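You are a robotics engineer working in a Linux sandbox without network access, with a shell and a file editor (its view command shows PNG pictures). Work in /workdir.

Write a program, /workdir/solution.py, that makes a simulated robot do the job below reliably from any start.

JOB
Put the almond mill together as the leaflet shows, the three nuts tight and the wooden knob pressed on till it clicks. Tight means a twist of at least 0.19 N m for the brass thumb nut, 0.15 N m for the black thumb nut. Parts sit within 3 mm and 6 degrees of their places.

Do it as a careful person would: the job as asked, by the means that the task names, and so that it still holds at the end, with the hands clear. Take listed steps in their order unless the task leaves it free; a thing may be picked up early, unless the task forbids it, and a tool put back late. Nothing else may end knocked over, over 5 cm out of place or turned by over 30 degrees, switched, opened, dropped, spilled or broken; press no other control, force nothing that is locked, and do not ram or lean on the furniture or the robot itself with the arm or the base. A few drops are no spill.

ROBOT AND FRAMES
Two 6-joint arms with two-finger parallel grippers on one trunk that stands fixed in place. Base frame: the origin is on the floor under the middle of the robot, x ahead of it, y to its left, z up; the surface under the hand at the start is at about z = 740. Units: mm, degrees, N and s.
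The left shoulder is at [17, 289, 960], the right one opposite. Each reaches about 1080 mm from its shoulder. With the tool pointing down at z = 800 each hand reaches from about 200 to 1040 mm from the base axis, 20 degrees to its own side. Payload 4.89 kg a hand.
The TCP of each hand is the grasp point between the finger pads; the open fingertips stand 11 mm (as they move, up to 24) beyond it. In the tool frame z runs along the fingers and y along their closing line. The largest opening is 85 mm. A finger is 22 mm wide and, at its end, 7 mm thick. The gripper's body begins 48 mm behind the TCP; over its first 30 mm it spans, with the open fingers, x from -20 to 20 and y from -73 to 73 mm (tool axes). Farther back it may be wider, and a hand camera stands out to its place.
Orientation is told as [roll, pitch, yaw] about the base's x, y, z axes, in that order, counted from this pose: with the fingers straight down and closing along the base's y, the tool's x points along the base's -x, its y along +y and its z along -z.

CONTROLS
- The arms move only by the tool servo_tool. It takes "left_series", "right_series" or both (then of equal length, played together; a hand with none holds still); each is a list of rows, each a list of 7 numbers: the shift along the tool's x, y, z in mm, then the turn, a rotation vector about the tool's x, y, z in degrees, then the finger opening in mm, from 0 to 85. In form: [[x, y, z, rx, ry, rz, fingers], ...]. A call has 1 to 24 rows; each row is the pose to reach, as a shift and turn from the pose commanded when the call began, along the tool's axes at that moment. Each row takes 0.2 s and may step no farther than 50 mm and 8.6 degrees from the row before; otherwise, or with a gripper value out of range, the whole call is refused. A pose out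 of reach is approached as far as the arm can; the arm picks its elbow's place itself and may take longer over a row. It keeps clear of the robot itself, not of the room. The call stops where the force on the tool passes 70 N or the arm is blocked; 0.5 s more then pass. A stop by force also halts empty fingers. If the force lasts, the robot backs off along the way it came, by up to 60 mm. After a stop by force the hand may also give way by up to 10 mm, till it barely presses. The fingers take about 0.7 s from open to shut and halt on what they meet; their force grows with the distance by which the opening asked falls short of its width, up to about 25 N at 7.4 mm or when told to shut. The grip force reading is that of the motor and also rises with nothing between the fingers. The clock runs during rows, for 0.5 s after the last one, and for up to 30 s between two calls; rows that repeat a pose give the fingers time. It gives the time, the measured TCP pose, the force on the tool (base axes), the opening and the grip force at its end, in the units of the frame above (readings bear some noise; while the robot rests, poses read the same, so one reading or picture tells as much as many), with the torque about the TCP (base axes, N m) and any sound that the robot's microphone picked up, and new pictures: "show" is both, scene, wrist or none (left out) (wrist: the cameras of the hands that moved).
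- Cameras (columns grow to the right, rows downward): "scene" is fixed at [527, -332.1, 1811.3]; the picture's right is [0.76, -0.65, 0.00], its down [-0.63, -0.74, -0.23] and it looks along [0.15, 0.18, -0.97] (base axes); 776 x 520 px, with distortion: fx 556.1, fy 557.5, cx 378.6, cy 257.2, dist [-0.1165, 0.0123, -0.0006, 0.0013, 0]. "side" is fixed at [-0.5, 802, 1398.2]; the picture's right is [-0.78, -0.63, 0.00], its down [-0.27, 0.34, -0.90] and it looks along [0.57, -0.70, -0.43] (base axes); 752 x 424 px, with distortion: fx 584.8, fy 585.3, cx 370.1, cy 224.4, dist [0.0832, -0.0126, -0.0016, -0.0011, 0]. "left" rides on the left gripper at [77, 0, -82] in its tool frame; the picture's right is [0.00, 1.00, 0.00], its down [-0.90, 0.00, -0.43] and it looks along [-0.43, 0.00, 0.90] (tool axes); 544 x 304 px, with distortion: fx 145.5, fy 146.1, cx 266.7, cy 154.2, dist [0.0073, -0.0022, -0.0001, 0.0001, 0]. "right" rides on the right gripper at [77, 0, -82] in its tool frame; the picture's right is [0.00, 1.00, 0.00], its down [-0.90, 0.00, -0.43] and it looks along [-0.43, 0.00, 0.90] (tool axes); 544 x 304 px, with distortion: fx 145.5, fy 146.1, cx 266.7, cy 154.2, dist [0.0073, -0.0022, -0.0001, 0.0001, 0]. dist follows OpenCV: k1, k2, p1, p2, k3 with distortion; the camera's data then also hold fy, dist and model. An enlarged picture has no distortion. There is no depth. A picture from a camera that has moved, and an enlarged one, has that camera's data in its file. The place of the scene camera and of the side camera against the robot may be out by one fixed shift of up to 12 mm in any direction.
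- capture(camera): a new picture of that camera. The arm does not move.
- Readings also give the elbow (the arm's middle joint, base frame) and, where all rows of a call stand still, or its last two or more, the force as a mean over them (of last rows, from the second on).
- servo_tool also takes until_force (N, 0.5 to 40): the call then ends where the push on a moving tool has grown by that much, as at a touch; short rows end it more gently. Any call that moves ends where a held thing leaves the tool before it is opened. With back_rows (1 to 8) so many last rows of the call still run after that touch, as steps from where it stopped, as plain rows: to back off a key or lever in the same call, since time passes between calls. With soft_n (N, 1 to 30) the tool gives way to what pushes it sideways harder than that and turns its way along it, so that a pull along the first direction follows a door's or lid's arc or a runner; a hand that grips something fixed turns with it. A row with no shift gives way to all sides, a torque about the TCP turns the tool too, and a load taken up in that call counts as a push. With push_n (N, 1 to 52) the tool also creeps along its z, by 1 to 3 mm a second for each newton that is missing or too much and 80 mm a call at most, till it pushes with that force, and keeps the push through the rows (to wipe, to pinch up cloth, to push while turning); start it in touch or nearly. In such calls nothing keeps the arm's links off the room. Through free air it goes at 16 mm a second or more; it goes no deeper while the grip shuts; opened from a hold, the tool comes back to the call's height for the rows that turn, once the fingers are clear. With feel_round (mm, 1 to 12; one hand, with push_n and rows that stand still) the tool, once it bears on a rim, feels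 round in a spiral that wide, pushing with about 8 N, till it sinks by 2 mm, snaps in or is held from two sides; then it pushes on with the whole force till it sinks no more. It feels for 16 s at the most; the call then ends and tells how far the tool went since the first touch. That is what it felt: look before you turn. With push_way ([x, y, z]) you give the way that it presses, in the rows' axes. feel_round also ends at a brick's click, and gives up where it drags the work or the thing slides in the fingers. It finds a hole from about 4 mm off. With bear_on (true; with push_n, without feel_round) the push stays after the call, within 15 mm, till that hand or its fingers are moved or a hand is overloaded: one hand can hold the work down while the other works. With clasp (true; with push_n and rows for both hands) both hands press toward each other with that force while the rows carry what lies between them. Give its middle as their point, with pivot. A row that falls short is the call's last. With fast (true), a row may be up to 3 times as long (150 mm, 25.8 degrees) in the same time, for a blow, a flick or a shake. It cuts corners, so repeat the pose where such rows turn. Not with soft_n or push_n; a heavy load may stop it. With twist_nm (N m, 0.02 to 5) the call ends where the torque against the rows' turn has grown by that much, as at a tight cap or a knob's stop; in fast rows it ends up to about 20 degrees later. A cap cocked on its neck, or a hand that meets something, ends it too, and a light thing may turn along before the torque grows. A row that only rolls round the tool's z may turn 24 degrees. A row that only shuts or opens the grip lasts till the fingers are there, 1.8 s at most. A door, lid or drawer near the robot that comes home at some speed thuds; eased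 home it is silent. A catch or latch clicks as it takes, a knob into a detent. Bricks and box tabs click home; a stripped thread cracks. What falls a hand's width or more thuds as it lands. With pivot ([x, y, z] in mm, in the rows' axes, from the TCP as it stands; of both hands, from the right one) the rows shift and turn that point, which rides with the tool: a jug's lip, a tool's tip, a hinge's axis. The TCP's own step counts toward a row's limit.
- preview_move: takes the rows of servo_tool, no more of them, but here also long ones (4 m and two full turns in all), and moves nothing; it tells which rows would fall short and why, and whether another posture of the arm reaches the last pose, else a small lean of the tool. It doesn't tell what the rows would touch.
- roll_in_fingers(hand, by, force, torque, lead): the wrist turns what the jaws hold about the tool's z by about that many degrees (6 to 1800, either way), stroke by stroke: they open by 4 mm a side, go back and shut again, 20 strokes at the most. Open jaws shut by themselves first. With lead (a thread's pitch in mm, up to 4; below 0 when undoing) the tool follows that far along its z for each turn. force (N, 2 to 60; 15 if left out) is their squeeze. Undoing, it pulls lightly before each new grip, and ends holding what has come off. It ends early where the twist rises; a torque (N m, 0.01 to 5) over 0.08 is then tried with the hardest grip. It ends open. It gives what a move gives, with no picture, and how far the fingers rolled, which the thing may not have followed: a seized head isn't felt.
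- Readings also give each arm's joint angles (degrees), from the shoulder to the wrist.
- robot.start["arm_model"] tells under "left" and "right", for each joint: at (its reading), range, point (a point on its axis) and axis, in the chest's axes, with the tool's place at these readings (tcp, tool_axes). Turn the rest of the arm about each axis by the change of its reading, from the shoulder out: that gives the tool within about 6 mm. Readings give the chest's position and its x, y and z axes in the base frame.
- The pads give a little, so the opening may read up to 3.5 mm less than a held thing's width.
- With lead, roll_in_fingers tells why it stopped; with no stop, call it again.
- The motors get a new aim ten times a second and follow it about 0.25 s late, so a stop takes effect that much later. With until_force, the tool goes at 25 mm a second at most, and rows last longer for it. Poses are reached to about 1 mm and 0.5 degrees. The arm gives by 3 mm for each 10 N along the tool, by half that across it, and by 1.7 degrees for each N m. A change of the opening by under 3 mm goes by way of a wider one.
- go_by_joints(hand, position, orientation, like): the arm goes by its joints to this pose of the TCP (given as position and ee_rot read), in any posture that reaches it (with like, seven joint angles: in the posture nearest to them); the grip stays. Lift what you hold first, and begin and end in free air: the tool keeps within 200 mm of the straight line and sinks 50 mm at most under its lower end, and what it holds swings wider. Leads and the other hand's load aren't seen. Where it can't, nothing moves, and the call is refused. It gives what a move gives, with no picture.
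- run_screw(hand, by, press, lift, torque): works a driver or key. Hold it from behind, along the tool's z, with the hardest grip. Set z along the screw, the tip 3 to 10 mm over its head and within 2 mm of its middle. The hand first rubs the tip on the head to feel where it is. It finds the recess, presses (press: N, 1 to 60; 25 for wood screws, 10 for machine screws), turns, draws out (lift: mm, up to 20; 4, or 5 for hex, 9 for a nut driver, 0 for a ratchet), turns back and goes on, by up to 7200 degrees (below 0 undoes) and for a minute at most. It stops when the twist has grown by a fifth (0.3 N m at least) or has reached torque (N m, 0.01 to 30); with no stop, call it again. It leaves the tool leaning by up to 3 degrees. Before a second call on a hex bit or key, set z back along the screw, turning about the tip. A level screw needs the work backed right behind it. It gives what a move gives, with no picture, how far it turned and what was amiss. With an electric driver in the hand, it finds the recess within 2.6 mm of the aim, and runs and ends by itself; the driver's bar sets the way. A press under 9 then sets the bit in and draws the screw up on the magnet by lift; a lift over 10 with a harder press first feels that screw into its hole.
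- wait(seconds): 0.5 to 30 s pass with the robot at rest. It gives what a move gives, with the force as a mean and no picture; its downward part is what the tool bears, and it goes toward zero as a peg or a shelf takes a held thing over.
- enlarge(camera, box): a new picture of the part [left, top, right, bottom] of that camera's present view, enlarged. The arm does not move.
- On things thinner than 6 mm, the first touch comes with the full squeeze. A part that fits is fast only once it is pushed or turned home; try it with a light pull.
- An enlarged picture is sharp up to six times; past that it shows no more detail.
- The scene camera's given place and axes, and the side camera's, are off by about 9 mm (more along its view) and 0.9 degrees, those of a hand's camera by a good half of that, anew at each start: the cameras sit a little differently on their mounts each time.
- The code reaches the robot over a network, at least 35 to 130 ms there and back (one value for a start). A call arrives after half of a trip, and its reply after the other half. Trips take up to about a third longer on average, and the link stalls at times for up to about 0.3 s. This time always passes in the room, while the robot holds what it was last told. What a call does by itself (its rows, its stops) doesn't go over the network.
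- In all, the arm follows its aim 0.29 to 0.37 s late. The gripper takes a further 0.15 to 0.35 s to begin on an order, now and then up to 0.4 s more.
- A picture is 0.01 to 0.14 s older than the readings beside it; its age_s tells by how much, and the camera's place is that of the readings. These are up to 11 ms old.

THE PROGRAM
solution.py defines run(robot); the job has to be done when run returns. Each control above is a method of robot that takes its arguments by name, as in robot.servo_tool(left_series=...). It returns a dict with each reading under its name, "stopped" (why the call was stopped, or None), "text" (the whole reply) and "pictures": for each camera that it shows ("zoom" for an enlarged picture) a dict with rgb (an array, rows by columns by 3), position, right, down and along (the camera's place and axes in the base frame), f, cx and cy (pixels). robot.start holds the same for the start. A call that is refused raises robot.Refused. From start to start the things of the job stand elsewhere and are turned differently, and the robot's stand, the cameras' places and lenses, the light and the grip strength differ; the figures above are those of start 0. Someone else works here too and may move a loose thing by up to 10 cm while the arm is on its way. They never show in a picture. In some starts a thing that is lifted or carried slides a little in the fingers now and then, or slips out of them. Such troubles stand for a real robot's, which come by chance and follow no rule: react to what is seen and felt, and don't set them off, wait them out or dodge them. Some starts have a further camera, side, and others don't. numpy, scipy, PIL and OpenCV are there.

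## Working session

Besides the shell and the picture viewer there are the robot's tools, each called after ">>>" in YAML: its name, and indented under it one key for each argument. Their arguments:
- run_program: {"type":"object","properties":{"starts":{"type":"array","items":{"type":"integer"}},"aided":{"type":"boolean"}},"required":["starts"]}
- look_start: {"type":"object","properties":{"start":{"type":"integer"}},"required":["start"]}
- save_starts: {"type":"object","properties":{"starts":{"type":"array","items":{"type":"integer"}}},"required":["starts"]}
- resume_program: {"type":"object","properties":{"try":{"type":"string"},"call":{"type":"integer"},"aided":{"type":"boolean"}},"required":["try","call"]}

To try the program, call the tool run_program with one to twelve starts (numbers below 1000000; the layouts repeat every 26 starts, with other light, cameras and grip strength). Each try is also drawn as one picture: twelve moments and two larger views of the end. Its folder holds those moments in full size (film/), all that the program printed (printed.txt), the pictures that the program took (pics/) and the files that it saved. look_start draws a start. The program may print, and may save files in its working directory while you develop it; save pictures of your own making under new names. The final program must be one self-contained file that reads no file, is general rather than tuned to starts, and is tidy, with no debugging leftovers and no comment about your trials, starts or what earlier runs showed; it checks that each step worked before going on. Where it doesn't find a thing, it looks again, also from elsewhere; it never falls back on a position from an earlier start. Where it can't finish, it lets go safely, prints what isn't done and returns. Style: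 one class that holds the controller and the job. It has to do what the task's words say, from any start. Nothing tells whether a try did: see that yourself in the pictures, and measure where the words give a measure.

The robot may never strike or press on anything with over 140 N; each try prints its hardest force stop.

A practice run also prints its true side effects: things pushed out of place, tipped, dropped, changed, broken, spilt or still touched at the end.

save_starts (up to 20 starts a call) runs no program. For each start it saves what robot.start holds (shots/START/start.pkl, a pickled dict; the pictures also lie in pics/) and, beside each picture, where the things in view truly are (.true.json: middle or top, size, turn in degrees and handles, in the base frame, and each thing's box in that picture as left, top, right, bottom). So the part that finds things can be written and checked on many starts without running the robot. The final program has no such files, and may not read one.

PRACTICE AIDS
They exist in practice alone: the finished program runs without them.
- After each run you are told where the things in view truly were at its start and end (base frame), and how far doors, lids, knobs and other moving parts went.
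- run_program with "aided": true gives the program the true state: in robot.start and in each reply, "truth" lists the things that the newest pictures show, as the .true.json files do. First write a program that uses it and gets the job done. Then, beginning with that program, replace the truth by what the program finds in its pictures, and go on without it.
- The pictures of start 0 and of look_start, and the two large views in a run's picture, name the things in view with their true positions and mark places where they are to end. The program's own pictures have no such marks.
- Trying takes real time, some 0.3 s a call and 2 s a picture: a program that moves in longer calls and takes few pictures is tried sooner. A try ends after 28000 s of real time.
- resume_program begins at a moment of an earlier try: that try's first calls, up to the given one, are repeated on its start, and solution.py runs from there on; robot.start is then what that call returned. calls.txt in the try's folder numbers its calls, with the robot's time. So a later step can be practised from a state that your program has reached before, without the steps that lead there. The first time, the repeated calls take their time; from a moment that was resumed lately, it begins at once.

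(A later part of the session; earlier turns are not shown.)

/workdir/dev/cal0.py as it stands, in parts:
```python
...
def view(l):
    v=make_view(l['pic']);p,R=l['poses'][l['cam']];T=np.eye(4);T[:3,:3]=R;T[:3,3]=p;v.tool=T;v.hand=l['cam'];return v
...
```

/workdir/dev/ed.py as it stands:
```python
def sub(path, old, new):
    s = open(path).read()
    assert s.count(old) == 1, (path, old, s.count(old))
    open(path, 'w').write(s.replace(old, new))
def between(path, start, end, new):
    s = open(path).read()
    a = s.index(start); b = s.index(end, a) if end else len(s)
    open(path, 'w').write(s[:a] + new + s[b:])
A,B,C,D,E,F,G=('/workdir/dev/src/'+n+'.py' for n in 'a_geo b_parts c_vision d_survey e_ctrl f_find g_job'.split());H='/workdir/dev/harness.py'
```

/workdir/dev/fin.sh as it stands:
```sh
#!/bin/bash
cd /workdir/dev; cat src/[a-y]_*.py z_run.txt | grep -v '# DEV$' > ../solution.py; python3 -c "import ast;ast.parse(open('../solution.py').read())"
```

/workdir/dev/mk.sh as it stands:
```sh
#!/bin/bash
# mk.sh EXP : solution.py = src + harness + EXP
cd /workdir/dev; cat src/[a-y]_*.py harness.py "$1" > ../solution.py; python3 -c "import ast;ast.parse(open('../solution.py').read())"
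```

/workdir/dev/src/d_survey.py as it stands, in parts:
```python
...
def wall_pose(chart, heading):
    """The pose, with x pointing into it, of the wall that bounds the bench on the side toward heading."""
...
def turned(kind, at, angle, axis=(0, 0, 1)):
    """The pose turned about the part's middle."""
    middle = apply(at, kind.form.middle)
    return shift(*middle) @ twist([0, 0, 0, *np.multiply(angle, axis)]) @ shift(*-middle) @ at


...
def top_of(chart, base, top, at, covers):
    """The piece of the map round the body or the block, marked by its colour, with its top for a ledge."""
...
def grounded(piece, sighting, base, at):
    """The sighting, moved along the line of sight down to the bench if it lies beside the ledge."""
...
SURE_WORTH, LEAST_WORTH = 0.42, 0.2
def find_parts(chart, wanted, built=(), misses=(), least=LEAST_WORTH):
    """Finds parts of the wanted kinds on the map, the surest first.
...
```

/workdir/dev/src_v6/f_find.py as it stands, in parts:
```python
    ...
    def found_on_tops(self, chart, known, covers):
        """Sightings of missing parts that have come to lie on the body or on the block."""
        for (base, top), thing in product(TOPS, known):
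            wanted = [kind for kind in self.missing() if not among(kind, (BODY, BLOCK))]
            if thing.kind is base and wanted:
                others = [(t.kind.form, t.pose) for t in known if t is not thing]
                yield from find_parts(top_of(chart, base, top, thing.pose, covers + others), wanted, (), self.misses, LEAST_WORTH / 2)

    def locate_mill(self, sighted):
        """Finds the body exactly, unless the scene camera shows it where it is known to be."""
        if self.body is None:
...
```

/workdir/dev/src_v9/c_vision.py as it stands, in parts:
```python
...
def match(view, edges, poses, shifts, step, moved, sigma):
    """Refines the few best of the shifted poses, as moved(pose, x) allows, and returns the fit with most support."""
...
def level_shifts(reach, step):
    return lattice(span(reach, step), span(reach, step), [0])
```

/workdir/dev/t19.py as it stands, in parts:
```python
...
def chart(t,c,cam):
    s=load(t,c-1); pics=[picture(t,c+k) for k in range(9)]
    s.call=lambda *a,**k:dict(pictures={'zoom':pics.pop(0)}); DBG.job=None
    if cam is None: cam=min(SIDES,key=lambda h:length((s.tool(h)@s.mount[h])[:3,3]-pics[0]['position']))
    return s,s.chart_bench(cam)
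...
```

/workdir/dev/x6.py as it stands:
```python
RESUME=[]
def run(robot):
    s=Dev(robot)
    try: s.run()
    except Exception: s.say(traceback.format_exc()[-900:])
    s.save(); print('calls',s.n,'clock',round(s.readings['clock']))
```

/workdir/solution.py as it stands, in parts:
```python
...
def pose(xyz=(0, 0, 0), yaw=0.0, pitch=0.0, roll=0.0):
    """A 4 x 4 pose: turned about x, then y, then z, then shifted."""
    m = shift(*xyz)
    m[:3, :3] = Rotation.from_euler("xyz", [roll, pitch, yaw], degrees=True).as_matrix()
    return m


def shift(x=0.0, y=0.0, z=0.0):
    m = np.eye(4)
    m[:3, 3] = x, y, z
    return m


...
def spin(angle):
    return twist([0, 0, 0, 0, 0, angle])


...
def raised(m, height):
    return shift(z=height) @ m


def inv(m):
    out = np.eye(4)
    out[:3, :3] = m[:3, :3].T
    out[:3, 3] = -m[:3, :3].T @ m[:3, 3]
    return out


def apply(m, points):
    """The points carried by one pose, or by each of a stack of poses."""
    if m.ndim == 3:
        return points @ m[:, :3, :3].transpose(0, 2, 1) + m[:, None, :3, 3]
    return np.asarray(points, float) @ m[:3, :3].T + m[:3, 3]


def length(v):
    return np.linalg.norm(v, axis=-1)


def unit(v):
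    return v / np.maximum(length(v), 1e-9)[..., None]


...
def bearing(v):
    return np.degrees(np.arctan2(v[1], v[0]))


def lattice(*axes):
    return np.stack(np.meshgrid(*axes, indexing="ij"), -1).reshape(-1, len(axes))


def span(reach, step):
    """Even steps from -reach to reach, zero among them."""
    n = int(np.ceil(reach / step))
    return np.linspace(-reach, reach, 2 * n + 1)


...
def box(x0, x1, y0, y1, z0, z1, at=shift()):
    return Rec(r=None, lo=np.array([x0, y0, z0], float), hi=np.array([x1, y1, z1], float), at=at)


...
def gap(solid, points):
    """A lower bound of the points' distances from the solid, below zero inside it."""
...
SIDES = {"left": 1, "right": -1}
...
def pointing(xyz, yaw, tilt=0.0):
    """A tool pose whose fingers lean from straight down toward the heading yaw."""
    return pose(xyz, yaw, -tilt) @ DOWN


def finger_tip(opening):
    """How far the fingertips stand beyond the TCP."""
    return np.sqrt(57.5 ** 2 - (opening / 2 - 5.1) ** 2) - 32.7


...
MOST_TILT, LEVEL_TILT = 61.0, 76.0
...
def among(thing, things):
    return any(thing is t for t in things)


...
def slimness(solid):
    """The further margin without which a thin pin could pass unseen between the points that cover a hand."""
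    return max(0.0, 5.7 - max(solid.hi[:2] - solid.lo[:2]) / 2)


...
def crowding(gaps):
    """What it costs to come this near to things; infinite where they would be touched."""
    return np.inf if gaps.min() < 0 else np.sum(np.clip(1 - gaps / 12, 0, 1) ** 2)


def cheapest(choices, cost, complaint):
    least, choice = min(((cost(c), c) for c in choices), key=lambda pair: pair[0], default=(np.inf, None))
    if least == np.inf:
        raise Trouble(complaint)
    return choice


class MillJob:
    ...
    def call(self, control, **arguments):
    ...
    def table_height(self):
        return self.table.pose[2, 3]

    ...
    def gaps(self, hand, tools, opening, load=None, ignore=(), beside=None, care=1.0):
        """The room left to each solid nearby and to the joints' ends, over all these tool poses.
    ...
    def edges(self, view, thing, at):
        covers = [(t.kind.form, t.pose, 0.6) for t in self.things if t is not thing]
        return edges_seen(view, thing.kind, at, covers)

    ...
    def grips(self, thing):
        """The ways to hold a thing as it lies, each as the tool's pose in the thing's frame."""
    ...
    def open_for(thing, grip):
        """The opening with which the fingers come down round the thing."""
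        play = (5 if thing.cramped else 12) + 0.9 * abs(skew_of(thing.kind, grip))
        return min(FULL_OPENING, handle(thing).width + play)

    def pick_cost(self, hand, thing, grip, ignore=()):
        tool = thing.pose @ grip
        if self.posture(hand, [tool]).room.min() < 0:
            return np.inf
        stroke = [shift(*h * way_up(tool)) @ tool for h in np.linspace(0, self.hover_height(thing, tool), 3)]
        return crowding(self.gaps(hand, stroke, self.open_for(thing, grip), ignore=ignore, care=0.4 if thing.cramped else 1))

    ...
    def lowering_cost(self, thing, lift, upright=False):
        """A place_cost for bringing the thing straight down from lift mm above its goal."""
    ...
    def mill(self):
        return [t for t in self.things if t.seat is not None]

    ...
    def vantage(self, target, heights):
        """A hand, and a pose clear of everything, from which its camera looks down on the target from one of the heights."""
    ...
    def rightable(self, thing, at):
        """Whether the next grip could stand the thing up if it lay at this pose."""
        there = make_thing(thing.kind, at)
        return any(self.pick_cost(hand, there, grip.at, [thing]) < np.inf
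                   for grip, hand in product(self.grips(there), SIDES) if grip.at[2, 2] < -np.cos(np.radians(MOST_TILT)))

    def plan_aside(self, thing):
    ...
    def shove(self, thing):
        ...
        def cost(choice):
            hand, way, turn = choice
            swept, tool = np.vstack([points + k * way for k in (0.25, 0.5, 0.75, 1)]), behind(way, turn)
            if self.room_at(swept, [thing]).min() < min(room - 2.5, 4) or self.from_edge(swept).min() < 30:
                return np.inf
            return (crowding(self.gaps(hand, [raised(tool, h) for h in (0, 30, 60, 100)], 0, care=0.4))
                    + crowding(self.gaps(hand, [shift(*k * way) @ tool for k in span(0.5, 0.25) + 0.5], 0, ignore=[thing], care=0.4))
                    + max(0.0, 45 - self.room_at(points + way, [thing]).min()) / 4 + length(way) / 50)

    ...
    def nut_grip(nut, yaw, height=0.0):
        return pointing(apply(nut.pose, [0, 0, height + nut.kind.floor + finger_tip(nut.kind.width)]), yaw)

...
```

```bash
cd /workdir/dev; sed -n 200,520p src/g_job.py
```

```text
    # ------------------------------------------------------------ feeling parts into place

    def tare(self, hand):
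        self.call("wait", seconds=0.5)
        self.free_force[hand] = self.force(hand)

    def aim(self, hand, goal, point=(0, 0, 0), back=UP):
        """Brings a point of the tool to its place, as exactly as the joints resolve across the way back."""
        self.line(hand, shift(*3 * back) @ goal)
        for k in range(4):
            miss = apply(goal, point) - apply(self.tool(hand), point)
            if k and length(np.cross(miss, back)) < 0.3:
                break
            self.line(hand, shift(*miss + 2 * (k % 2) * back) @ self.tool(hand))

    def probe(self, hand, step):
        """Moves the tool by so little that it cannot press hard, and returns the push that it then meets."""
        goal = shift(*step) @ self.tool(hand)
        self.play(hand, self.between(hand, [self.tool(hand), goal], 3) + [goal] * 2)
        return (self.free_force[hand] - self.force(hand)) @ unit(step)

    def to_go(self, hand, at, back=UP):
        """How far the load still is from this pose, along the way back."""
        return (self.load[hand].pose - at)[:3, 3] @ back

    def advance(self, hand, at, short, back=UP):
        """Moves the load straight on until it is short mm from this pose."""
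        for _ in range(12):
            way = self.to_go(hand, at, back) - short
            if way < 2 or not self.touch(hand, shift(*-way * back) @ self.tool(hand), 6):
                return
            if (self.force(hand) - self.free_force[hand]) @ back > 5 and self.to_go(hand, at, back) - short > 2:
                break
        raise Trouble(f"the {self.load[hand].kind.name} met something")

    def feel_past(self, hand, at, catch, turns=(), back=UP):
        """Eases the load past a rim that lies catch mm before its place, and returns that place as it was felt."""
        thing = self.load[hand]
        across = unit(np.cross(back, self.tool(hand)[:3, 1]))
        ring = [np.cos(a) * across + np.sin(a) * np.cross(back, across) for a in np.radians([0, 180, 60, 240, 120, 300])]
        # The spindle's tip is far from the pads, so a swing too small to see moves it a long way.
        swings = [r * across for r in (2.5, -2.5, 5, -5, 7.5, -7.5) if thing.kind is SPINDLE]
        tries = [np.zeros(6), *([0, 0, 0, 0, 0, a] for a in turns),
                 *([*d, 0, 0, 0] for d in swings + [r * d for r in (0.9, 1.8) for d in ring])]
        self.advance(hand, at, catch + 6, back)
        steers, catches = 3, 0
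        while tries:
            change = tries.pop(0)
            tried = nudged(at, change)
            self.aim(hand, self.holding(hand, shift(*(catch + 2.5) * back) @ tried), thing.held[:3, 3], back)
            step = self.to_go(hand, at, back) - catch + 1.6
            for _ in range(4):
                if self.probe(hand, -step * back) > 4.2:
                    break
                if self.to_go(hand, at, back) < catch - 2.8:
                    return tried
                step = 2.0
            sideways = np.cross(back, np.cross(self.force(hand) - self.free_force[hand], back))
            self.say("  caught", thing.kind.name, self.n, catch, np.array(change, float), round(self.to_go(hand, at, back), 1), self.force(hand) - self.free_force[hand], self.true_off(thing, at))  # DEV
            if steers and length(sideways) > 1.5:
                steers -= 1
                tries.insert(0, np.add(change, [*unit(sideways), 0, 0, 0]))
            catches += 1
            self.line(hand, shift(*7 * back) @ self.tool(hand))
            self.check_hold(hand, doubt=catches % 3 == 0)
        raise Trouble(f"the {thing.kind.name} does not go on")

    def press_home(self, hand, at, back=UP, push=2.0):
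        """Takes the load the last of the way and makes sure that it bears on its seat with this push."""
        self.advance(hand, at, 3, back)
        step = min(self.to_go(hand, at, back), 3.5) + 1.0
        for _ in range(2 + round(push / 2)):
            if self.probe(hand, -step * back) > push:
                break
            step = 1.4
        if not -2 - push / 2 < self.to_go(hand, at, back) < 4.5:
            raise Trouble(f"the {self.load[hand].kind.name} does not reach its seat")

    def settle(self, thing, seat):
        """Counts the thing as part of the mill, at this pose on the body."""
        thing.seat, thing.pose, thing.margin = seat, self.body.pose @ seat, 1.0
        thing.stage = thing.stage or self.stage

    def check_seated(self, hand, thing):
        """Looks whether the part is in its place, and notes how the spindle's squares are turned."""
        def fit_turned(angle):
            at = self.fit_on_level(view, thing, 3, 6 * (kind.turns == 90), thing.pose @ spin(angle)).pose
            sigma = [1, 1, 1, 1, 1, 2 * bool(kind.turns)]
            return refine(view, self.edges(view, thing, at), partial(in_space, at), sigma, (6, 4, 2.5, 2))

        kind = thing.kind
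        view = self.look_at(hand, thing, 8, 1.5 * KNURL_BLUR)
        fit = max(map(fit_turned, range(0, 90, 10 if kind is SPINDLE else 90)), key=lambda fit: fit.support)
        off = untwist(inv(thing.pose) @ fit.pose)
        self.say("  seen", kind.name, off, round(fit.support, 2), fit.count, self.true_off(thing, thing.pose))  # DEV
        if fit.support < 0.3 or abs(off[2]) > 2.5:
            raise Trouble(f"the {kind.name} is not in its place")
        if kind is SPINDLE:
            self.settle(thing, thing.seat @ spin(off[5]))

    def lower_onto(self, kind, seat, entry, catches, turns=()):
        """Lowers a part onto its seat. It is clear entry mm above that, and could catch at the heights given."""
        hand, seat = self.bring(kind, seat, entry + 25)
        thing, at = self.load[hand], self.body.pose @ seat
        self.line(hand, self.holding(hand, raised(at, entry + 6)))
        for catch in catches:
            at = self.feel_past(hand, at, catch, turns if catch == catches[-1] else ())
        self.press_home(hand, at)
        self.let_go(hand, entry + 35)
        self.settle(thing, seat @ spin(untwist(inv(self.body.pose @ seat) @ at)[5]))
        return hand, thing

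    def stack(self, kind, seat, entry, catches, turns=()):
        thing = self.left_on_mill(kind, seat, entry)
        off = thing and untwist(inv(self.body.pose @ seat) @ thing.pose)
        if thing and abs(off[2]) < 2:
            self.settle(thing, seat @ spin(off[5]))
        else:
            self.check_seated(*self.lower_onto(kind, seat, entry, catches, turns))

    # ------------------------------------------------------------ the drawer

    def drawer_cost(self, drawer, ignore=()):
        """A place_cost for bringing the drawer down before its slot and sliding it half in."""
        def cost(hand, goal, grip):
            stroke = [goal @ shift(x, 0, z) @ grip for x, z in ((-91, 60), (-91, 30), (-91, 2), (-65, 2), (-36, 2))]
            if self.posture(hand, stroke).room.min() < 0:
                return np.inf
            load = Rec(kind=DRAWER, held=inv(grip))
            return (crowding(self.gaps(hand, stroke, release_opening(DRAWER.width), ignore=[drawer, *ignore]))
                    + crowding(self.gaps(hand, stroke, DRAWER.width, load, ignore=[drawer, self.body, *ignore]))
                    + 1.5 * (grip[0, 0] < 0))
        return cost

    def slide_mill(self, suits):
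        """Slides the body away from what stands before its slot, to where suits(things to ignore) is finite."""
        def way_cost(way):
            swept = np.vstack([footprint + k * way for k in np.linspace(0.2, 1, 5)])
            if self.room_at(swept, [body, *self.movable()]).min() < 5 or self.from_edge(swept).min() < 40:
                return np.inf
            self.move_body(shift(*way - 15 * unit(way)) @ start)
            least = suits(self.movable())
            self.move_body(start)
            return least + length(way) / 30

        def grip_cost(choice):
            hand, tool = choice
            stroke = [shift(*k * way + h * UP) @ tool for k in (0, 0.5, 1) for h in (0, 60, 130)]
            return (crowding(self.gaps(hand, stroke, FULL_OPENING, ignore=[body]))
                    + self.pick_cost(hand, body, inv(start) @ tool))

        body, start = self.body, self.body.pose
        footprint = apply(start, lattice(span(85, 17), span(60, 15), [3]))
        ways = [(start @ spin(a))[:3, 1] * d for a in (0, 30, -30) for d in range(40, 220, 20)]
        way = cheapest(ways, way_cost, "no place for the mill with room before its slot")
        self.track = [shift(*k * way) @ start for k in (0.5, 1)]
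        for thing in self.movable():
            points = apply(thing.pose, thing.kind.form.skin)
            if min(cdist(footprint + k * way, points).min() for k in (0.5, 1)) < 22:
                self.set_aside(thing)
        self.track = []
        socket = apply(start, [0, 0, BODY.floor + finger_tip(BODY.width)])
        tools = [pointing(socket, bearing(way) + a) for a in (90, -90, 65, -65, 115, -115)]
        hand, tool = cheapest(product(SIDES, tools), grip_cost, "no way to take hold of the mill body")
        self.park(self.other(hand))
        self.travel(hand, raised(tool, 130), self.open_for(body, inv(start) @ tool))
        self.find_mill(hand)
        self.close_on(hand, body, body.pose @ inv(start) @ tool, 130 * UP, BODY.width)
        self.touch(hand, shift(*way) @ self.tool(hand), 35)
        self.exits[hand] = [self.tool(hand)[:3, 3] + 130 * UP]
        self.let_go(hand, 130)
        self.move_body(pose([*body.pose[:2, 3], start[2, 3]], bearing(start[:3, 0])))
        self.find_body()

    def take_drawer(self):
        """Clears the lane before the slot and picks the drawer up. Returns the hand."""
        def lane(ignore):
            home, sliding = self.body.pose @ DRAWER_SEAT, self.drawer_cost(drawer, ignore)
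            return min(sliding(hand, home, grip.at) for hand in SIDES for grip in grips)

        drawer, grips = self.loose(DRAWER), self.grips(make_thing(DRAWER, self.body.pose @ DRAWER_SEAT))[:6]
        if self.blockers(lane, drawer) is None:
            self.slide_mill(lane)
        return self.fetch(drawer, [self.body.pose @ DRAWER_SEAT], self.drawer_cost(drawer), lane=lane).hand

    def slide_drawer_in(self):
        hand = self.take_drawer()
        drawer = self.load[hand]
        self.hold_over(hand, DRAWER_SEAT @ shift(-91), 60)
        at = self.body.pose @ DRAWER_SEAT @ shift(z=3.1)
        back = -at[:3, 0]
        self.line(hand, self.holding(hand, at @ shift(-91, 0, 45)))
        self.advance(hand, at @ shift(-91), 0)
        self.exits[hand].insert(0, self.tool(hand)[:3, 3])
        at = self.feel_past(hand, at, 83.3, back=back)
        self.advance(hand, at, 36, back)
        self.probe(hand, -2 * UP)
        self.let_go(hand, 55)
        self.exits[hand] = []
        self.settle(drawer, DRAWER_SEAT @ shift(-36))

    def find_drawer(self, hand):
        """Looks at how far the drawer stands out of its slot."""
        drawer = self.built(DRAWER)
        self.find_mill(hand)
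        view, at = self.look_at(hand, drawer, 8), drawer.pose
        fit = match(view, self.edges(view, drawer, at), [at], span(8, 0.5)[:, None] * at[:3, 0], 0.5,
                    in_space, [2, 0.7, 0.5, 0.3, 1, 1])
        if fit.support < 0.4:
            raise Trouble("the flour drawer is not in its slot")
        self.settle(drawer, inv(self.body.pose) @ fit.pose)
        self.say("  drawer", untwist(inv(DRAWER_SEAT) @ drawer.seat), fit.support)  # DEV
        return -(inv(DRAWER_SEAT) @ drawer.seat)[0, 3]

    def shut_drawer(self):
        """Takes the drawer by its knob and eases it home."""
        def cost(choice):
            hand, grip = choice
            stroke = [drawer.pose @ shift(z=45) @ grip, drawer.pose @ grip, self.body.pose @ DRAWER_SEAT @ grip]
            return (crowding(self.gaps(hand, stroke, 30, ignore=[drawer])) + 3 * (1 + grip[2, 2])
                    + length((stroke[0] - self.tool(hand))[:3, 3]) / 300 + 0.5 * (grip[0, 0] > 0))

        drawer = self.built(DRAWER)
        grips = [pointing((-25, 0, 20.8), around, sign * tilt) @ shift(z=8 - finger_tip(DRAWER_KNOB))
                 for tilt in (0, 15, 30, 45) for around, sign in ((0, 1), (180, -1))]
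        hand, grip = cheapest(product(SIDES, grips), cost, "no way to reach the drawer's knob")
        self.park(self.other(hand))
        self.travel(hand, raised(drawer.pose @ grip, 45), 30)
        self.find_drawer(hand)
        self.close_on(hand, drawer, drawer.pose @ grip, 45 * UP, DRAWER_KNOB)
        self.tare(hand)
        home = self.body.pose @ DRAWER_SEAT
        self.press_home(hand, home, -home[:3, 0], 7.5)
        self.let_go(hand, 45)
        self.settle(drawer, DRAWER_SEAT)
        if self.find_drawer(hand) > 1.8:
            raise Trouble("the flour drawer is not shut")

    def fit_drawer(self):
        drawer = self.left_on_mill(DRAWER, DRAWER_SEAT, 45, np.array([0.0, -1.0, 0.0]))
        if drawer:
            self.settle(drawer, inv(self.body.pose) @ drawer.pose)
        else:
            self.slide_drawer_in()
        self.shut_drawer()

    # ------------------------------------------------------------ the nuts

    def start_nut(self, hand, seat, entry, thread):
        """Slips the nut over its stud as far as the thread, and centres the open fingers round it."""
        nut, at = self.load[hand], self.body.pose @ seat
        self.line(hand, self.holding(hand, raised(at, entry + 6)))
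        self.press_home(hand, raised(self.feel_past(hand, at, entry), thread))
        self.let_go(hand, 3)
        self.settle(nut, seat)
        self.aim(hand, self.nut_grip(nut, bearing(-self.tool(hand)[:3, 0]), thread))
        return nut

    def reach_round(self, hand, nut, height=0.0):
        """Brings the open fingers round a nut that is height mm up its stud."""
        grip = self.nut_grip(nut, self.posture(hand, [self.nut_grip(nut, 0)]).heading[0], height)
        self.travel(hand, raised(grip, 45), nut.kind.width + 10)
        if self.touch(hand, grip, 6):
            raise Trouble(f"the fingers do not get round the {nut.kind.name}")

    @staticmethod
    def nut_grip(nut, yaw, height=0.0):
        return pointing(apply(nut.pose, [0, 0, height + nut.kind.floor + finger_tip(nut.kind.width)]), yaw)

    def tighten(self, hand, nut, torque):
        """Runs the nut down in long strokes of the wrist, then pulls it up to well over the torque."""
        width = nut.kind.width
        for _ in range(12):
            self.wind_back(hand)
            self.set_fingers(hand, width - 6)
            if abs(self.width(hand) - width) > 3:
                raise Trouble(f"the {nut.kind.name} is not between the fingers")
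            feed = np.clip((self.tool(hand) - self.nut_grip(nut, 0))[2, 3], 0, PITCH * STROKE / 360)
            tight = self.roll(hand, STROKE, feed, twist_nm=0.08)["stopped"] and self.pull_up(hand, torque)
            self.set_fingers(hand, width + 8)
            if tight:
                return
        raise Trouble(f"the {nut.kind.name} does not get tight")

    def wind_back(self, hand):
        self.roll(hand, self.posture(hand, [self.tool(hand)]).roll[0] - STROKE / 2)

    def pull_up(self, hand, torque):
        """Twists a seated nut harder, and tells whether it has taken more than the torque."""
        reply = self.call("roll_in_fingers", hand=hand, by=200, torque=torque + 0.08, lead=PITCH)
        self.opening[hand] = self.width(hand)
        if "torque asked" in (reply["stopped"] or ""):
            return True
        # A weak grip slips on the knurl short of that margin: a slow stroke shows what the nut does bear.
        self.wind_back(hand)
        self.set_fingers(hand, 0)
        return bool(self.roll(hand, 70, step=3, twist_nm=torque + 0.025)["stopped"])

    def nut_on_stud(self, kind, seat):
        """A nut that is on its stud already, with how far up; else None and 0."""
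        nut = self.left_on_mill(kind, seat, 10)
        height = nut and (inv(self.body.pose @ seat) @ nut.pose)[2, 3]
        if not nut or height > 8.5:
            return None, 0.0
        self.settle(nut, seat)
        return nut, max(height, 0.0)

    def fit_brass_nut(self, post):
        seat = shift(post, 0, 152)
        nut, height = self.nut_on_stud(BRASS_NUT, seat)
        if nut:
            turning = self.lowering_cost(nut, 40)
            hand = cheapest(SIDES, lambda h: turning(h, self.nut_grip(nut, 0), shift()) - SIDES[h] * nut.pose[1, 3] / 1000,
                            "no hand reaches the brass thumb nut")
            self.park(self.other(hand))
            self.reach_round(hand, nut, height)
        else:
            hand, seat = self.bring(BRASS_NUT, seat, 36, upright=True)
            nut = self.start_nut(hand, seat, 11, 6)
        self.tighten(hand, nut, BRASS_TORQUE)
```

```bash
cd /workdir/dev; sed -n 520,752p src/g_job.py; grep -n '.\{121,\}' src/*.py | grep -v DEV
```

```text
        self.tighten(hand, nut, BRASS_TORQUE)
        self.line(hand, raised(self.tool(hand), 45))
        self.find_mill(hand)
        self.check_seated(hand, nut)

    # ------------------------------------------------------------ crank, black nut and knob

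    @staticmethod
    def drooping(at, turn, droop):
        """A level crank's pose turned about the spindle and tipped over the collar's rim."""
        return at @ spin(turn) @ pose((14, 0, 0), pitch=droop) @ shift(-14)

    def plan_steadying(self, at, play=3):
        """The best way to hold the far end of the crank at this pose while the other hand turns the black nut."""
        def cost(choice):
            hand, grip = choice
            turner, hub = self.other(hand), apply(at, [0, 0, 38])
            ends = [at, *(self.drooping(at, turn, CRANK_DROOP) for turn in (play, -play))]
            stroke = [end @ grip @ shift(z=-d) for end in ends for d in (0, 25, 50)]
            own = crowding(self.gaps(hand, stroke, 36, ignore=[t for t in self.things if t.kind is CRANK]))
            if own == np.inf:
                return own
            heading = self.posture(turner, [pointing(hub, 0)]).heading[0]
            sweep = [pointing(hub + h * UP, heading + a) for a in span(160, 20) for h in (0, 30)]
            return own + crowding(self.gaps(turner, sweep, 38, ignore=self.mill(), beside=stroke[0])) + 3 * (1 + grip[2, 2])

        grips = [pointing((74, 0, 3.7), around, sign * tilt) @ shift(z=12 - finger_tip(CRANK.width))
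                 for tilt in (55, 65, 75) for around, sign in ((0, -1), (180, 1))]
        return min((Rec(cost=cost(c), hand=c[0], grip=c[1]) for c in product(SIDES, grips)), key=lambda p: p.cost)

    def swing_crank(self):
        """Turns the loose crank by its hub, without passing a brass nut, to where a hand can get at its far end."""
        def turn_cost(turn):
            return self.plan_steadying(crank.pose @ spin(turn), 6).cost + abs(turn) / 60

        def grip_cost(choice):
            hand, tool = choice
            stroke = [raised(tool, h) @ spin(-k * turn) for k in (0, 0.5, 1) for h in (0, 45)]
            return crowding(self.gaps(hand, stroke, 34, ignore=[crank])) + length((tool - self.tool(hand))[:3, 3]) / 400

        crank = self.built(CRANK)
        angle = bearing(crank.seat[:3, 0])
        turn = cheapest(np.copysign(np.arange(45, 140, 10), angle) - angle, turn_cost, "no hand could steady the crank")
        tools = [crank.pose @ pointing((0, 0, 2.5 + finger_tip(CRANK.width)), around) for around in (0, 180)]
        hand, tool = cheapest(product(SIDES, tools), grip_cost, "no way to reach the crank's hub")
        self.park(self.other(hand))
        self.travel(hand, raised(tool, 45), 34)
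        self.close_on(hand, crank, tool, 45 * UP, CRANK.width)
        self.roll(hand, -turn, step=8, twist_nm=0.4)
        self.let_go(hand, 70)
        self.set_crank(angle + turn)
        self.find_crank(hand, 30)
        self.park(hand)

    def fit_crank(self):
        square_end = self.built(SPINDLE).seat @ shift(z=123.5)
        seats = sorted((square_end @ spin(a) for a in range(0, 360, 90)),
                       key=lambda s: abs(wrap(bearing(s[:3, 0]) - ROOMY_BEARING)))
        self.placing = [(CRANK.form, seat) for seat in seats]
        if among(CRANK, self.missing()):
            hand, crank = self.look_over(apply(self.body.pose @ square_end, [0, 0, 40])), make_thing(CRANK, shift())
            self.settle(crank, seats[0])
            self.things.append(crank)
            try:
                self.find_crank(hand, 190)
                return
            except Trouble:
                self.things.pop()
        seat = next((s for s in seats if self.plan_steadying(self.body.pose @ s, 6).cost < np.inf), seats[0])
        hand, _ = self.lower_onto(CRANK, seat, 20, [19, 6.8], turns=(10, -10, 20, -20, 30, -30))
        self.find_crank(hand, 20)

    def set_crank(self, angle):
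        self.settle(self.built(CRANK), pose((0, 0, self.built(CRANK).seat[2, 3]), angle))
        for knob in (t for t in self.mill() if t.kind is KNOB):
            self.settle(knob, self.built(CRANK).seat @ KNOB_ON_CRANK)

    def find_crank(self, hand, turn):
        """Looks at how the crank is turned, and returns its pose as it droops and leans with the spindle."""
        crank = self.built(CRANK)
        drooping = partial(self.drooping, crank.pose)
        view = self.look(hand, np.vstack([apply(drooping(a, 0), CRANK.form.skin) for a in span(turn, 30)]), 12)
        shifts = level_shifts(2.4, 0.8)
        droops = [0, 1.5] if any(t.kind is BLACK_NUT for t in self.mill()) else np.arange(0, CRANK_DROOP + 4, 2)
        at, _ = max((search(view, self.edges(view, crank, drooping(around, np.mean(droops))),
                            [drooping(*x) for x in lattice(around + span(10, 1), droops)], shifts, 0.8)
                     for around in span(turn - 10, 20)), key=lambda pair: pair[1])
        fit = match(view, self.edges(view, crank, at), [at @ pose(pitch=a, yaw=b) for a, b in lattice(span(2, 1), span(1, 1))],
                    lattice(span(1.8, 0.6), span(1.8, 0.6), span(0.6, 0.6)), 0.6, in_space, [1, 1, 0.5, 1, 2, 2])
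        self.say("  crank", untwist(inv(crank.pose) @ fit.pose), round(fit.support, 2), fit.count, self.true_off(crank, fit.pose))  # DEV
        if fit.support < 0.45:
            self.stage = crank.stage
            raise Trouble("the crank is not on the spindle")
        self.set_crank(bearing((inv(self.body.pose) @ fit.pose)[:3, 0]))
        return fit.pose

    def steady_crank(self, helper, grip, drooping):
        """Takes hold of the crank's far end and lifts it level."""
        crank, tool = self.built(CRANK), drooping @ grip
        self.travel(helper, tool @ shift(z=-50), 36)
        crank.pose = drooping
        self.close_on(helper, crank, tool, -50 * tool[:3, 2], CRANK.width)
        self.line(helper, self.holding(helper, self.body.pose @ crank.seat), 3)

    def fit_black_nut(self):
        """One hand holds the crank level, so that the spindle cannot turn, while the other screws the nut on."""
        seat = shift(z=180.4)
        nut, height = self.nut_on_stud(BLACK_NUT, seat)
        if self.plan_steadying(self.built(CRANK).pose).cost == np.inf:
            self.swing_crank()
        steady = self.plan_steadying(self.built(CRANK).pose)
        if steady.cost == np.inf:
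            raise Trouble("no hand could steady the crank")
        hand, helper = self.other(steady.hand), steady.hand
        if nut:
            self.park(helper)
            self.travel(hand, self.nut_grip(nut, 0, 70), 40)
            self.steady_crank(helper, steady.grip, self.find_crank(hand, 20))
            self.reach_round(hand, nut, height)
        else:
            nut = self.loose(BLACK_NUT)
            goals = [self.body.pose @ seat @ spin(a) for a in range(0, 360, 15)]
            seat = inv(self.body.pose) @ self.fetch(nut, goals, self.lowering_cost(nut, 37, upright=True), [hand]).goal
            self.hold_over(hand, seat, 70)
            self.steady_crank(helper, steady.grip, self.find_crank(hand, 20))
            self.hold_over(hand, seat, 37)
            self.start_nut(hand, seat, 12.2, 7.3)
        self.tighten(hand, nut, BLACK_TORQUE)
        self.line(hand, raised(self.tool(hand), 45))
        self.let_go(helper, 0)
        self.line(helper, self.tool(helper) @ shift(z=-50))
        self.park(helper)
        self.find_mill(hand)
        self.check_seated(hand, nut)

    def turn_crank(self):
        """Turns the crank, by the black nut, to where the leaflet shows it."""
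        nut = self.built(BLACK_NUT)
        hand = self.look_over(nut.pose[:3, 3])
        for _ in range(4):
            self.find_crank(hand, 30)
            turn = wrap(CRANK_BEARING - bearing(self.built(CRANK).seat[:3, 0]))
            if abs(turn) < 3:
                return
            turn = np.clip(turn, -140, 140)
            self.reach_round(hand, nut)
            self.set_fingers(hand, nut.kind.width - 6)
            stuck = self.roll(hand, -turn, twist_nm=0.1)["stopped"]
            self.set_fingers(hand, nut.kind.width + 10)
            self.line(hand, raised(self.tool(hand), 70))
            if stuck:
                break
            self.set_crank(bearing(self.built(CRANK).seat[:3, 0]) + turn)
        raise Trouble("the crank does not turn to its place")

    def fit_knob(self):
        seat = self.built(CRANK).seat @ KNOB_ON_CRANK
        knob, self.heard = self.left_on_mill(KNOB, seat, 17), ""
        if knob is None:
            hand, seat = self.bring(KNOB, seat, 42)
            knob, at = self.load[hand], self.body.pose @ seat
            at[:3, 3] = (self.find_crank(hand, 20) @ KNOB_ON_CRANK)[:3, 3]
            self.line(hand, self.holding(hand, raised(at, 23)))
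            at = self.feel_past(hand, at, 16.6)
            self.advance(hand, at, 6)
            for _ in range(7):
                if self.heard or self.probe(hand, -2 * UP) > 13:
                    break
            self.let_go(hand, 60)
        self.settle(knob, self.built(CRANK).seat @ KNOB_ON_CRANK)
        if not self.heard:
            self.thumb_home(knob)
        hand = self.look_over(apply(knob.pose, KNOB.form.middle))
        self.find_crank(hand, 20)
        self.check_seated(hand, knob)

    def thumb_home(self, knob):
        """Presses on the knob's top with the shut fingers."""
        hand = self.look_over(apply(knob.pose, KNOB.form.middle))
        top = apply(knob.pose, [0, 0, KNOB.form.hi[2] + finger_tip(0)])
        tool = pointing(top, self.posture(hand, [pointing(top, 0)]).heading[0])
        self.travel(hand, raised(tool, 30), 0)
        self.touch(hand, raised(tool, -12), 22, 2)
        self.line(hand, raised(tool, 30))

    # ------------------------------------------------------------ the whole job

    def steps(self):
        """The leaflet's steps in their order."""
        def cone():
            self.stack(CONE, self.built(SPINDLE).seat @ shift(z=19.2), 124, [104, 18],
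                       turns=[sign * angle for angle in range(5, 45, 5) for sign in (1, -1)])

        return [
            ("finding the parts", lambda: None),
            ("the drawer", self.fit_drawer),
            ("the lower bush", lambda: self.stack(BUSH, shift(z=47.5), 8, [7.3])),
            ("the spindle", lambda: self.stack(SPINDLE, pose((0, 0, 49.5), ROOMY_BEARING), 15, [14])),
            ("the cone", cone),
            ("the ring", lambda: self.stack(RING, shift(z=55.5), 137, [5])),
            ("the hopper", lambda: self.stack(HOPPER, shift(z=77.5), 115, [7.5])),
            ("the bridge", lambda: self.stack(BRIDGE, shift(z=144), 49, [18])),
            ("the first brass nut", lambda: self.fit_brass_nut(POST)),
            ("the second brass nut", lambda: self.fit_brass_nut(-POST)),
            ("the upper bush", lambda: self.stack(BUSH, shift(z=144), 49, [28.3, 7.3])),
            ("the red collar", lambda: self.stack(COLLAR, shift(z=161), 32, [11.3])),
            ("the crank", self.fit_crank),
            ("the black nut", self.fit_black_nut),
            ("turning the crank", self.turn_crank),
            ("the knob", self.fit_knob),
            ("turning the crank back", self.turn_crank),
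        ]

    def back_out(self, hand):
        """Takes a hand out of the work the way it came. It lets go of what is part of the mill or sticks there."""
        thing = self.load[hand]
        if thing and thing.seat is not None:
            self.let_go(hand, 0)
        elif not thing and self.width(hand) > self.opening[hand] + 1:
            self.set_fingers(hand, min(self.width(hand) + 8, FULL_OPENING))
        while self.exits[hand]:
            goal = shift(*self.exits[hand].pop(0) - self.tool(hand)[:3, 3]) @ self.tool(hand)
            if length((goal - self.tool(hand))[:3, 3]) > 3 and self.touch(hand, goal, 10, 20) and self.load[hand]:
                self.let_go(hand, 60)
                self.exits[hand] = []

    def withdraw(self):
        """Backs both hands out of the work, sets down what they hold and parks them."""
        for hand in sorted(SIDES, key=lambda h: -self.tool(h)[2, 3]):
            self.back_out(hand)
        for hand in sorted(SIDES, key=lambda h: bool(self.load[h])):
            if self.load[hand]:
                self.put_back(hand)
src/b_parts.py:124:        solids += [box(-11, 11, y, y + 7.5, tip - 37.5, tip, side), box(-8, 8, y + 7.5, y + 13, tip - 38, tip - 6, side),
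src/c_vision.py:22:    return dict(picture, rgb=cv2.resize(np.asarray(picture["rgb"], np.float32), None, fx=k, fy=k, interpolation=cv2.INTER_AREA),
src/d_survey.py:189:    area = cv2.drawContours(np.zeros(view.marks.shape), [blob - np.rint(chart.centre - view.centre).astype(int)], 0, 1, -1)
src/d_survey.py:263:    """The pose at which the leaflet, which stands out over the bench's back, covers no wood and has most wood round it."""
src/d_survey.py:282:        return s.worth > least and not any(s.kind is kind and length(s.pose[:3, 3] - place) < 6 for kind, place in misses)
src/e_ctrl.py:229:                found += [np.min(np.maximum(gap(solid, local), hollow) - radii[near]) - care * thing.margin - slimness(solid)
src/e_ctrl.py:287:        """An enlarged view from the hand's camera of these points and margin mm round them, in finest pixels a mm at most."""
src/e_ctrl.py:295:        picture = self.call("enlarge", camera=hand, box=[*(middle - half).tolist(), *(middle + half).tolist()])["pictures"]["zoom"]
src/e_ctrl.py:368:                fit = refine(view, self.edges(view, self.body, at), partial(in_space, at), [5, 5, 8, 1, 1, 1], (6, 4, 2.5, 2, 2))
src/e_ctrl.py:434:        return crowding(self.gaps(hand, stroke, self.open_for(thing, grip), ignore=ignore, care=0.4 if thing.cramped else 1))
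src/e_ctrl.py:544:            each = [search(view, self.edges(view, thing, at), [turned(kind, at, a) for a in turns], level_shifts(reach, 1.2), 1.2)
src/f_find.py:69:            walls = [fixture([box(0, 500, -2000, 2000, 0, 1500)], wall_pose(chart, heading), 12) for heading in (0, -90)]
src/f_find.py:96:                piece = top_of(chart, base, top, thing.pose, covers + [(t.kind.form, t.pose) for t in known if t is not thing])
src/f_find.py:97:                found += [grounded(piece, s, base, thing.pose) for s in find_parts(piece, wanted, (), self.misses, LEAST_WORTH / 3)]
src/f_find.py:122:        """A hand, and a pose clear of everything, from which its camera looks down on the target from one of the heights."""
src/f_find.py:160:            hand, tool = self.vantage(points.mean(0), points[:, 2].max() - self.table_height() + np.array([90, 140, 200]))
src/f_find.py:239:                self.strangers = [t for t in self.strangers if gap(t.kind.form.solids[0], apply(inv(t.pose), middle)) > 10]
src/g_job.py:52:        return np.min([gap(solid, apply(inv(thing.pose), points)) for thing in [*self.room, *self.strangers, *self.things]
src/g_job.py:62:        room = np.min([self.room_at(spots, [thing]), self.from_edge(spots) - 30, *reserved], axis=0) - thing.kind.form.radius
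src/g_job.py:83:                   for grip, hand in product(self.grips(there), SIDES) if grip.at[2, 2] < -np.cos(np.radians(MOST_TILT)))
src/g_job.py:127:                    + crowding(self.gaps(hand, [shift(*k * way) @ tool for k in span(0.5, 0.25) + 0.5], 0, ignore=[thing], care=0.4))
src/g_job.py:132:            return pointing([*(middle + back * unit(way))[:2], points[:, 2].min() + 2.5 + finger_tip(0)], bearing(way) + turn)
src/g_job.py:136:        ways = [spin(along + a)[:3, 0] * d for a in range(0, 360, 90 if thing.kind.leanings else 45) for d in (60, 110, 170)]
src/g_job.py:137:        hand, way, turn = cheapest(product(SIDES, ways, range(0, 360, 90)), cost, f"no way to move the {thing.kind.name}")
src/g_job.py:240:        ring = [np.cos(a) * across + np.sin(a) * np.cross(back, across) for a in np.radians([0, 180, 60, 240, 120, 300])]
src/g_job.py:513:            hand = cheapest(SIDES, lambda h: turning(h, self.nut_grip(nut, 0), shift()) - SIDES[h] * nut.pose[1, 3] / 1000,
src/g_job.py:544:            return own + crowding(self.gaps(turner, sweep, 38, ignore=self.mill(), beside=stroke[0])) + 3 * (1 + grip[2, 2])
src/g_job.py:607:        fit = match(view, self.edges(view, crank, at), [at @ pose(pitch=a, yaw=b) for a, b in lattice(span(2, 1), span(1, 1))],
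```

```bash
cd /workdir/dev; cp -r src src_v10; cp ../solution.py before_wrap.py; sed -n 20,24p src/c_vision.py; python3 - <<'E'
from ed import *
def brk(path, before, after, indent):
    sub(path, before + ' ' + after, before + '\n' + ' ' * indent + after)
sub(B, """tip - 37.5, tip, side), box(-8, 8, y + 7.5, y + 13, tip - 38, tip - 6, side),
""", """tip - 37.5, tip, side),
                   box(-8, 8, y + 7.5, y + 13, tip - 38, tip - 6, side),
""")
sub(C, """    return dict(picture, rgb=cv2.resize(np.asarray(picture["rgb"], np.float32), None, fx=k, fy=k, interpolation=cv2.INTER_AREA),
""", """    rgb = cv2.resize(np.asarray(picture["rgb"], np.float32), None, fx=k, fy=k, interpolation=cv2.INTER_AREA)
    return dict(picture, rgb=rgb,
""")
sub(D, """    area = cv2.drawContours(np.zeros(view.marks.shape), [blob - np.rint(chart.centre - view.centre).astype(int)], 0, 1, -1)
""", """    outline = blob - np.rint(chart.centre - view.centre).astype(int)
    area = cv2.drawContours(np.zeros(view.marks.shape), [outline], 0, 1, -1)
""")
sub(D, '''"""The pose at which the leaflet, which stands out over the bench's back, covers no wood and has most wood round it."""''',
 '''"""The pose at which the leaflet, standing at the bench's back, covers no wood and has most wood round it."""''')
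sub(D, """        return s.worth > least and not any(s.kind is kind and length(s.pose[:3, 3] - place) < 6 for kind, place in misses)
""", """        refuted = any(s.kind is kind and length(s.pose[:3, 3] - place) < 6 for kind, place in misses)
        return s.worth > least and not refuted
""")
sub(E, """- radii[near]) - care * thing.margin - slimness(solid)
                          for solid in form.solids]""", """- radii[near])
                          - care * thing.margin - slimness(solid) for solid in form.solids]""")
sub(E, '''"""An enlarged view from the hand's camera of these points and margin mm round them, in finest pixels a mm at most."""''',
 '''"""The hand camera's enlarged view of these points and margin mm round them, at most finest pixels a mm."""''')
sub(E, """        picture = self.call("enlarge", camera=hand, box=[*(middle - half).tolist(), *(middle + half).tolist()])["pictures"]["zoom"]
""", """        window = [*(middle - half).tolist(), *(middle + half).tolist()]
        picture = self.call("enlarge", camera=hand, box=window)["pictures"]["zoom"]
""")
brk(E, "partial(in_space, at), [5, 5, 8, 1, 1, 1],", "(6, 4, 2.5, 2, 2))", 29)
sub(E, """        return crowding(self.gaps(hand, stroke, self.open_for(thing, grip), ignore=ignore, care=0.4 if thing.cramped else 1))
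""", """        care = 0.4 if thing.cramped else 1
        return crowding(self.gaps(hand, stroke, self.open_for(thing, grip), ignore=ignore, care=care))
""")
brk(E, "[turned(kind, at, a) for a in turns],", "level_shifts(reach, 1.2), 1.2)", 27)
brk(F, "wall_pose(chart, heading), 12)", "for heading in (0, -90)]", 21)
sub(F, """                piece = top_of(chart, base, top, thing.pose, covers + [(t.kind.form, t.pose) for t in known if t is not thing])
                found += [grounded(piece, s, base, thing.pose) for s in find_parts(piece, wanted, (), self.misses, LEAST_WORTH / 3)]
""", """                others = [(t.kind.form, t.pose) for t in known if t is not thing]
                piece = top_of(chart, base, top, thing.pose, covers + others)
                found += [grounded(piece, s, base, thing.pose)
                          for s in find_parts(piece, wanted, (), self.misses, LEAST_WORTH / 3)]
""")
sub(F, '''"""A hand, and a pose clear of everything, from which its camera looks down on the target from one of the heights."""''',
 '''"""A hand and a clear pose, at one of the heights, from which its camera looks down on the target."""''')
sub(F, """        try:
            hand, tool = self.vantage(points.mean(0), points[:, 2].max() - self.table_height() + np.array([90, 140, 200]))
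""", """        top = points[:, 2].max() - self.table_height()
        try:
            hand, tool = self.vantage(points.mean(0), top + np.array([90, 140, 200]))
""")
brk(F, "self.strangers = [t for t in self.strangers", "if gap(t.kind.form.solids[0]", 34)
sub(G, """        return np.min([gap(solid, apply(inv(thing.pose), points)) for thing in [*self.room, *self.strangers, *self.things]
                       if not among(thing, ignore) for solid in thing.kind.form.solids], axis=0)
""", """        things = [t for t in [*self.room, *self.strangers, *self.things] if not among(t, ignore)]
        return np.min([gap(solid, apply(inv(t.pose), points)) for t in things for solid in t.kind.form.solids], axis=0)
""")
sub(G, """*reserved], axis=0) - thing.kind.form.radius
""", """*reserved], axis=0)
        room -= thing.kind.form.radius
""")
sub(G, """        return any(self.pick_cost(hand, there, grip.at, [thing]) < np.inf
                   for grip, hand in product(self.grips(there), SIDES) if grip.at[2, 2] < -np.cos(np.radians(MOST_TILT)))
""", """        grips = [grip.at for grip in self.grips(there) if grip.at[2, 2] < -np.cos(np.radians(MOST_TILT))]
        return any(self.pick_cost(hand, there, grip, [thing]) < np.inf for grip, hand in product(grips, SIDES))
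""")
sub(G, """            return (crowding(self.gaps(hand, [raised(tool, h) for h in (0, 30, 60, 100)], 0, care=0.4))
                    + crowding(self.gaps(hand, [shift(*k * way) @ tool for k in span(0.5, 0.25) + 0.5], 0, ignore=[thing], care=0.4))
""", """            stroke = [shift(*k * way) @ tool for k in np.linspace(0, 1, 5)]
            return (crowding(self.gaps(hand, [raised(tool, h) for h in (0, 30, 60, 100)], 0, care=0.4))
                    + crowding(self.gaps(hand, stroke, 0, ignore=[thing], care=0.4))
""")
sub(G, """            return pointing([*(middle + back * unit(way))[:2], points[:, 2].min() + 2.5 + finger_tip(0)], bearing(way) + turn)
""", """            height = points[:, 2].min() + 2.5 + finger_tip(0)
            return pointing([*(middle + back * unit(way))[:2], height], bearing(way) + turn)
""")
sub(G, """        ways = [spin(along + a)[:3, 0] * d for a in range(0, 360, 90 if thing.kind.leanings else 45) for d in (60, 110, 170)]
        hand, way, turn = cheapest(product(SIDES, ways, range(0, 360, 90)), cost, f"no way to move the {thing.kind.name}")
""", """        angles = range(0, 360, 90 if thing.kind.leanings else 45)
        ways = [spin(along + a)[:3, 0] * d for a in angles for d in (60, 110, 170)]
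        choices = product(SIDES, ways, range(0, 360, 90))
        hand, way, turn = cheapest(choices, cost, f"no way to move the {thing.kind.name}")
""")
brk(G, "np.sin(a) * np.cross(back, across)", "for a in np.radians([0, 180", 16)
sub(G, """            turning = self.lowering_cost(nut, 40)
            hand = cheapest(SIDES, lambda h: turning(h, self.nut_grip(nut, 0), shift()) - SIDES[h] * nut.pose[1, 3] / 1000,
""", """            turning, grip = self.lowering_cost(nut, 40), self.nut_grip(nut, 0)
            hand = cheapest(SIDES, lambda h: turning(h, grip, shift()) - SIDES[h] * nut.pose[1, 3] / 1000,
""")
sub(G, """            return own + crowding(self.gaps(turner, sweep, 38, ignore=self.mill(), beside=stroke[0])) + 3 * (1 + grip[2, 2])
""", """            turning = crowding(self.gaps(turner, sweep, 38, ignore=self.mill(), beside=stroke[0]))
            return own + turning + 3 * (1 + grip[2, 2])
""")
sub(G, """        fit = match(view, self.edges(view, crank, at), [at @ pose(pitch=a, yaw=b) for a, b in lattice(span(2, 1), span(1, 1))],
                    lattice(span(1.8, 0.6), span(1.8, 0.6), span(0.6, 0.6)), 0.6, in_space, [1, 1, 0.5, 1, 2, 2])
""", """        tipped = [at @ pose(pitch=a, yaw=b) for a, b in lattice(span(2, 1), span(1, 1))]
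        shifts = lattice(span(1.8, 0.6), span(1.8, 0.6), span(0.6, 0.6))
        fit = match(view, self.edges(view, crank, at), tipped, shifts, 0.6, in_space, [1, 1, 0.5, 1, 2, 2])
""")
E
sed -n 20,25p src/c_vision.py; sed -n 183,194p src/d_survey.py; ./fin.sh; awk 'length>120' ../solution.py
cat > lint.py <<'E'
import ast,collections,re,builtins,symtable
src=open('/workdir/solution.py').read(); t=ast.parse(src)
names=collections.Counter(n.id for n in ast.walk(t) if isinstance(n,ast.Name) and isinstance(n.ctx,ast.Load))
attrs=collections.Counter(n.attr for n in ast.walk(t) if isinstance(n,ast.Attribute) and isinstance(n.ctx,ast.Load))
top=set()
for n in t.body:
    if isinstance(n,(ast.FunctionDef,ast.ClassDef)): top.add(n.name)
    elif isinstance(n,ast.Assign): top|={x.id for tt in n.targets for x in ast.walk(tt) if isinstance(x,ast.Name)}
    elif isinstance(n,(ast.Import,ast.ImportFrom)): top|={(a.asname or a.name) for a in n.names}
print('unused top',[k for k in top if not names[k]])
cls=[n for n in t.body if isinstance(n,ast.ClassDef) and n.name=='MillJob'][0]
meths={m.name for m in cls.body if isinstance(m,ast.FunctionDef)}
print('unused methods',[m for m in meths if not attrs[m]])
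selfset={n.attr for n in ast.walk(cls) if isinstance(n,ast.Attribute) and isinstance(n.ctx,ast.Store) and isinstance(n.value,ast.Name) and n.value.id=='self'}
selfget={n.attr for n in ast.walk(cls) if isinstance(n,ast.Attribute) and isinstance(n.ctx,ast.Load) and isinstance(n.value,ast.Name) and n.value.id=='self'}
print('undefined self',selfget-selfset-meths,'unused attrs',selfset-selfget)
def walk(st):
    for s in st.get_symbols():
        if s.is_global() and s.is_referenced() and s.get_name() not in top and not hasattr(builtins,s.get_name()): print('undefined',s.get_name(),'in',st.get_name())
    for c in st.get_children(): walk(c)
walk(symtable.symtable(src,'s','exec'))
for f in ast.walk(t):
    if isinstance(f,ast.FunctionDef):
        ld={n.id for n in ast.walk(f) if isinstance(n,ast.Name) and isinstance(n.ctx,ast.Load)}
        st={n.id for n in ast.walk(f) if isinstance(n,ast.Name) and isinstance(n.ctx,ast.Store)}|{a.arg for a in f.args.args}
        u=st-ld-{'_','self'}
        if u: print('unused local',f.name,u)
E
python3 lint.py
```

```text
def shrunk(picture, k):
    return dict(picture, rgb=cv2.resize(np.asarray(picture["rgb"], np.float32), None, fx=k, fy=k, interpolation=cv2.INTER_AREA),
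                f=k * picture["f"], cx=k * (picture["cx"] + 0.5) - 0.5, cy=k * (picture["cy"] + 0.5) - 0.5)


def shrunk(picture, k):
    rgb = cv2.resize(np.asarray(picture["rgb"], np.float32), None, fx=k, fy=k, interpolation=cv2.INTER_AREA)
    return dict(picture, rgb=rgb,
                f=k * picture["f"], cx=k * (picture["cx"] + 0.5) - 0.5, cy=k * (picture["cy"] + 0.5) - 0.5)

    return length((kind.tints - tint[..., None, :]) / [0.16, 0.2, 0.7]).min(-1)


def recognise(chart, blob, kind, covers):
    """The likeliest pose of a part of this kind among the marks of the blob, with its worth."""
    view = crop(chart, blob.min(0) - 20, blob.max(0) + 20)
    outline = blob - np.rint(chart.centre - view.centre).astype(int)
    area = cv2.drawContours(np.zeros(view.marks.shape), [outline], 0, 1, -1)
    view.marks = np.where(area, 1, np.minimum(view.marks, 0)).astype(np.float32)
    best = Rec(worth=0.0)
    like = ((colour_miss(kind, view.tint[::3, ::3]) < 1) & (view.marks[::3, ::3] > 0)).sum() * (3 * MAP_GRAIN) ** 2
    if like < 0.12 * np.prod(np.sort(kind.form.hi - kind.form.lo)[:2]):
unused top []
unused methods ['__init__']
undefined self set() unused attrs set()
undefined x in top
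```

```bash
cd /workdir/dev; python3 - <<'E'
from ed import *
sub(C, """    return dict(picture, rgb=rgb,
                f=k * picture["f"], cx=k * (picture["cx"] + 0.5) - 0.5, cy=k * (picture["cy"] + 0.5) - 0.5)
""", """    cx, cy = (k * (picture[name] + 0.5) - 0.5 for name in ("cx", "cy"))
    return dict(picture, rgb=rgb, f=k * picture["f"], cx=cx, cy=cy)
""")
E
./mk.sh x6.py; OMP_NUM_THREADS=1 timeout 150 python3 fake.py 6 2>&1 | tail -8
```

```text
== 6
survey ['mill body'] []
The mill is put together.
calls 304 clock 408
50s draw:l0 draw:l15 bush:l0 spin:l0 cone:l45 ring:l60 hopp:r30 brid:r0 nut:r0 nut:r0 bush:l0 coll:r0 cran:r0 nut:r0 cran:l67 knob:r0 [2, 1, 3, 1, 1, 1, 1, 1, 1, 1, 1, 1, 0, 0]
```

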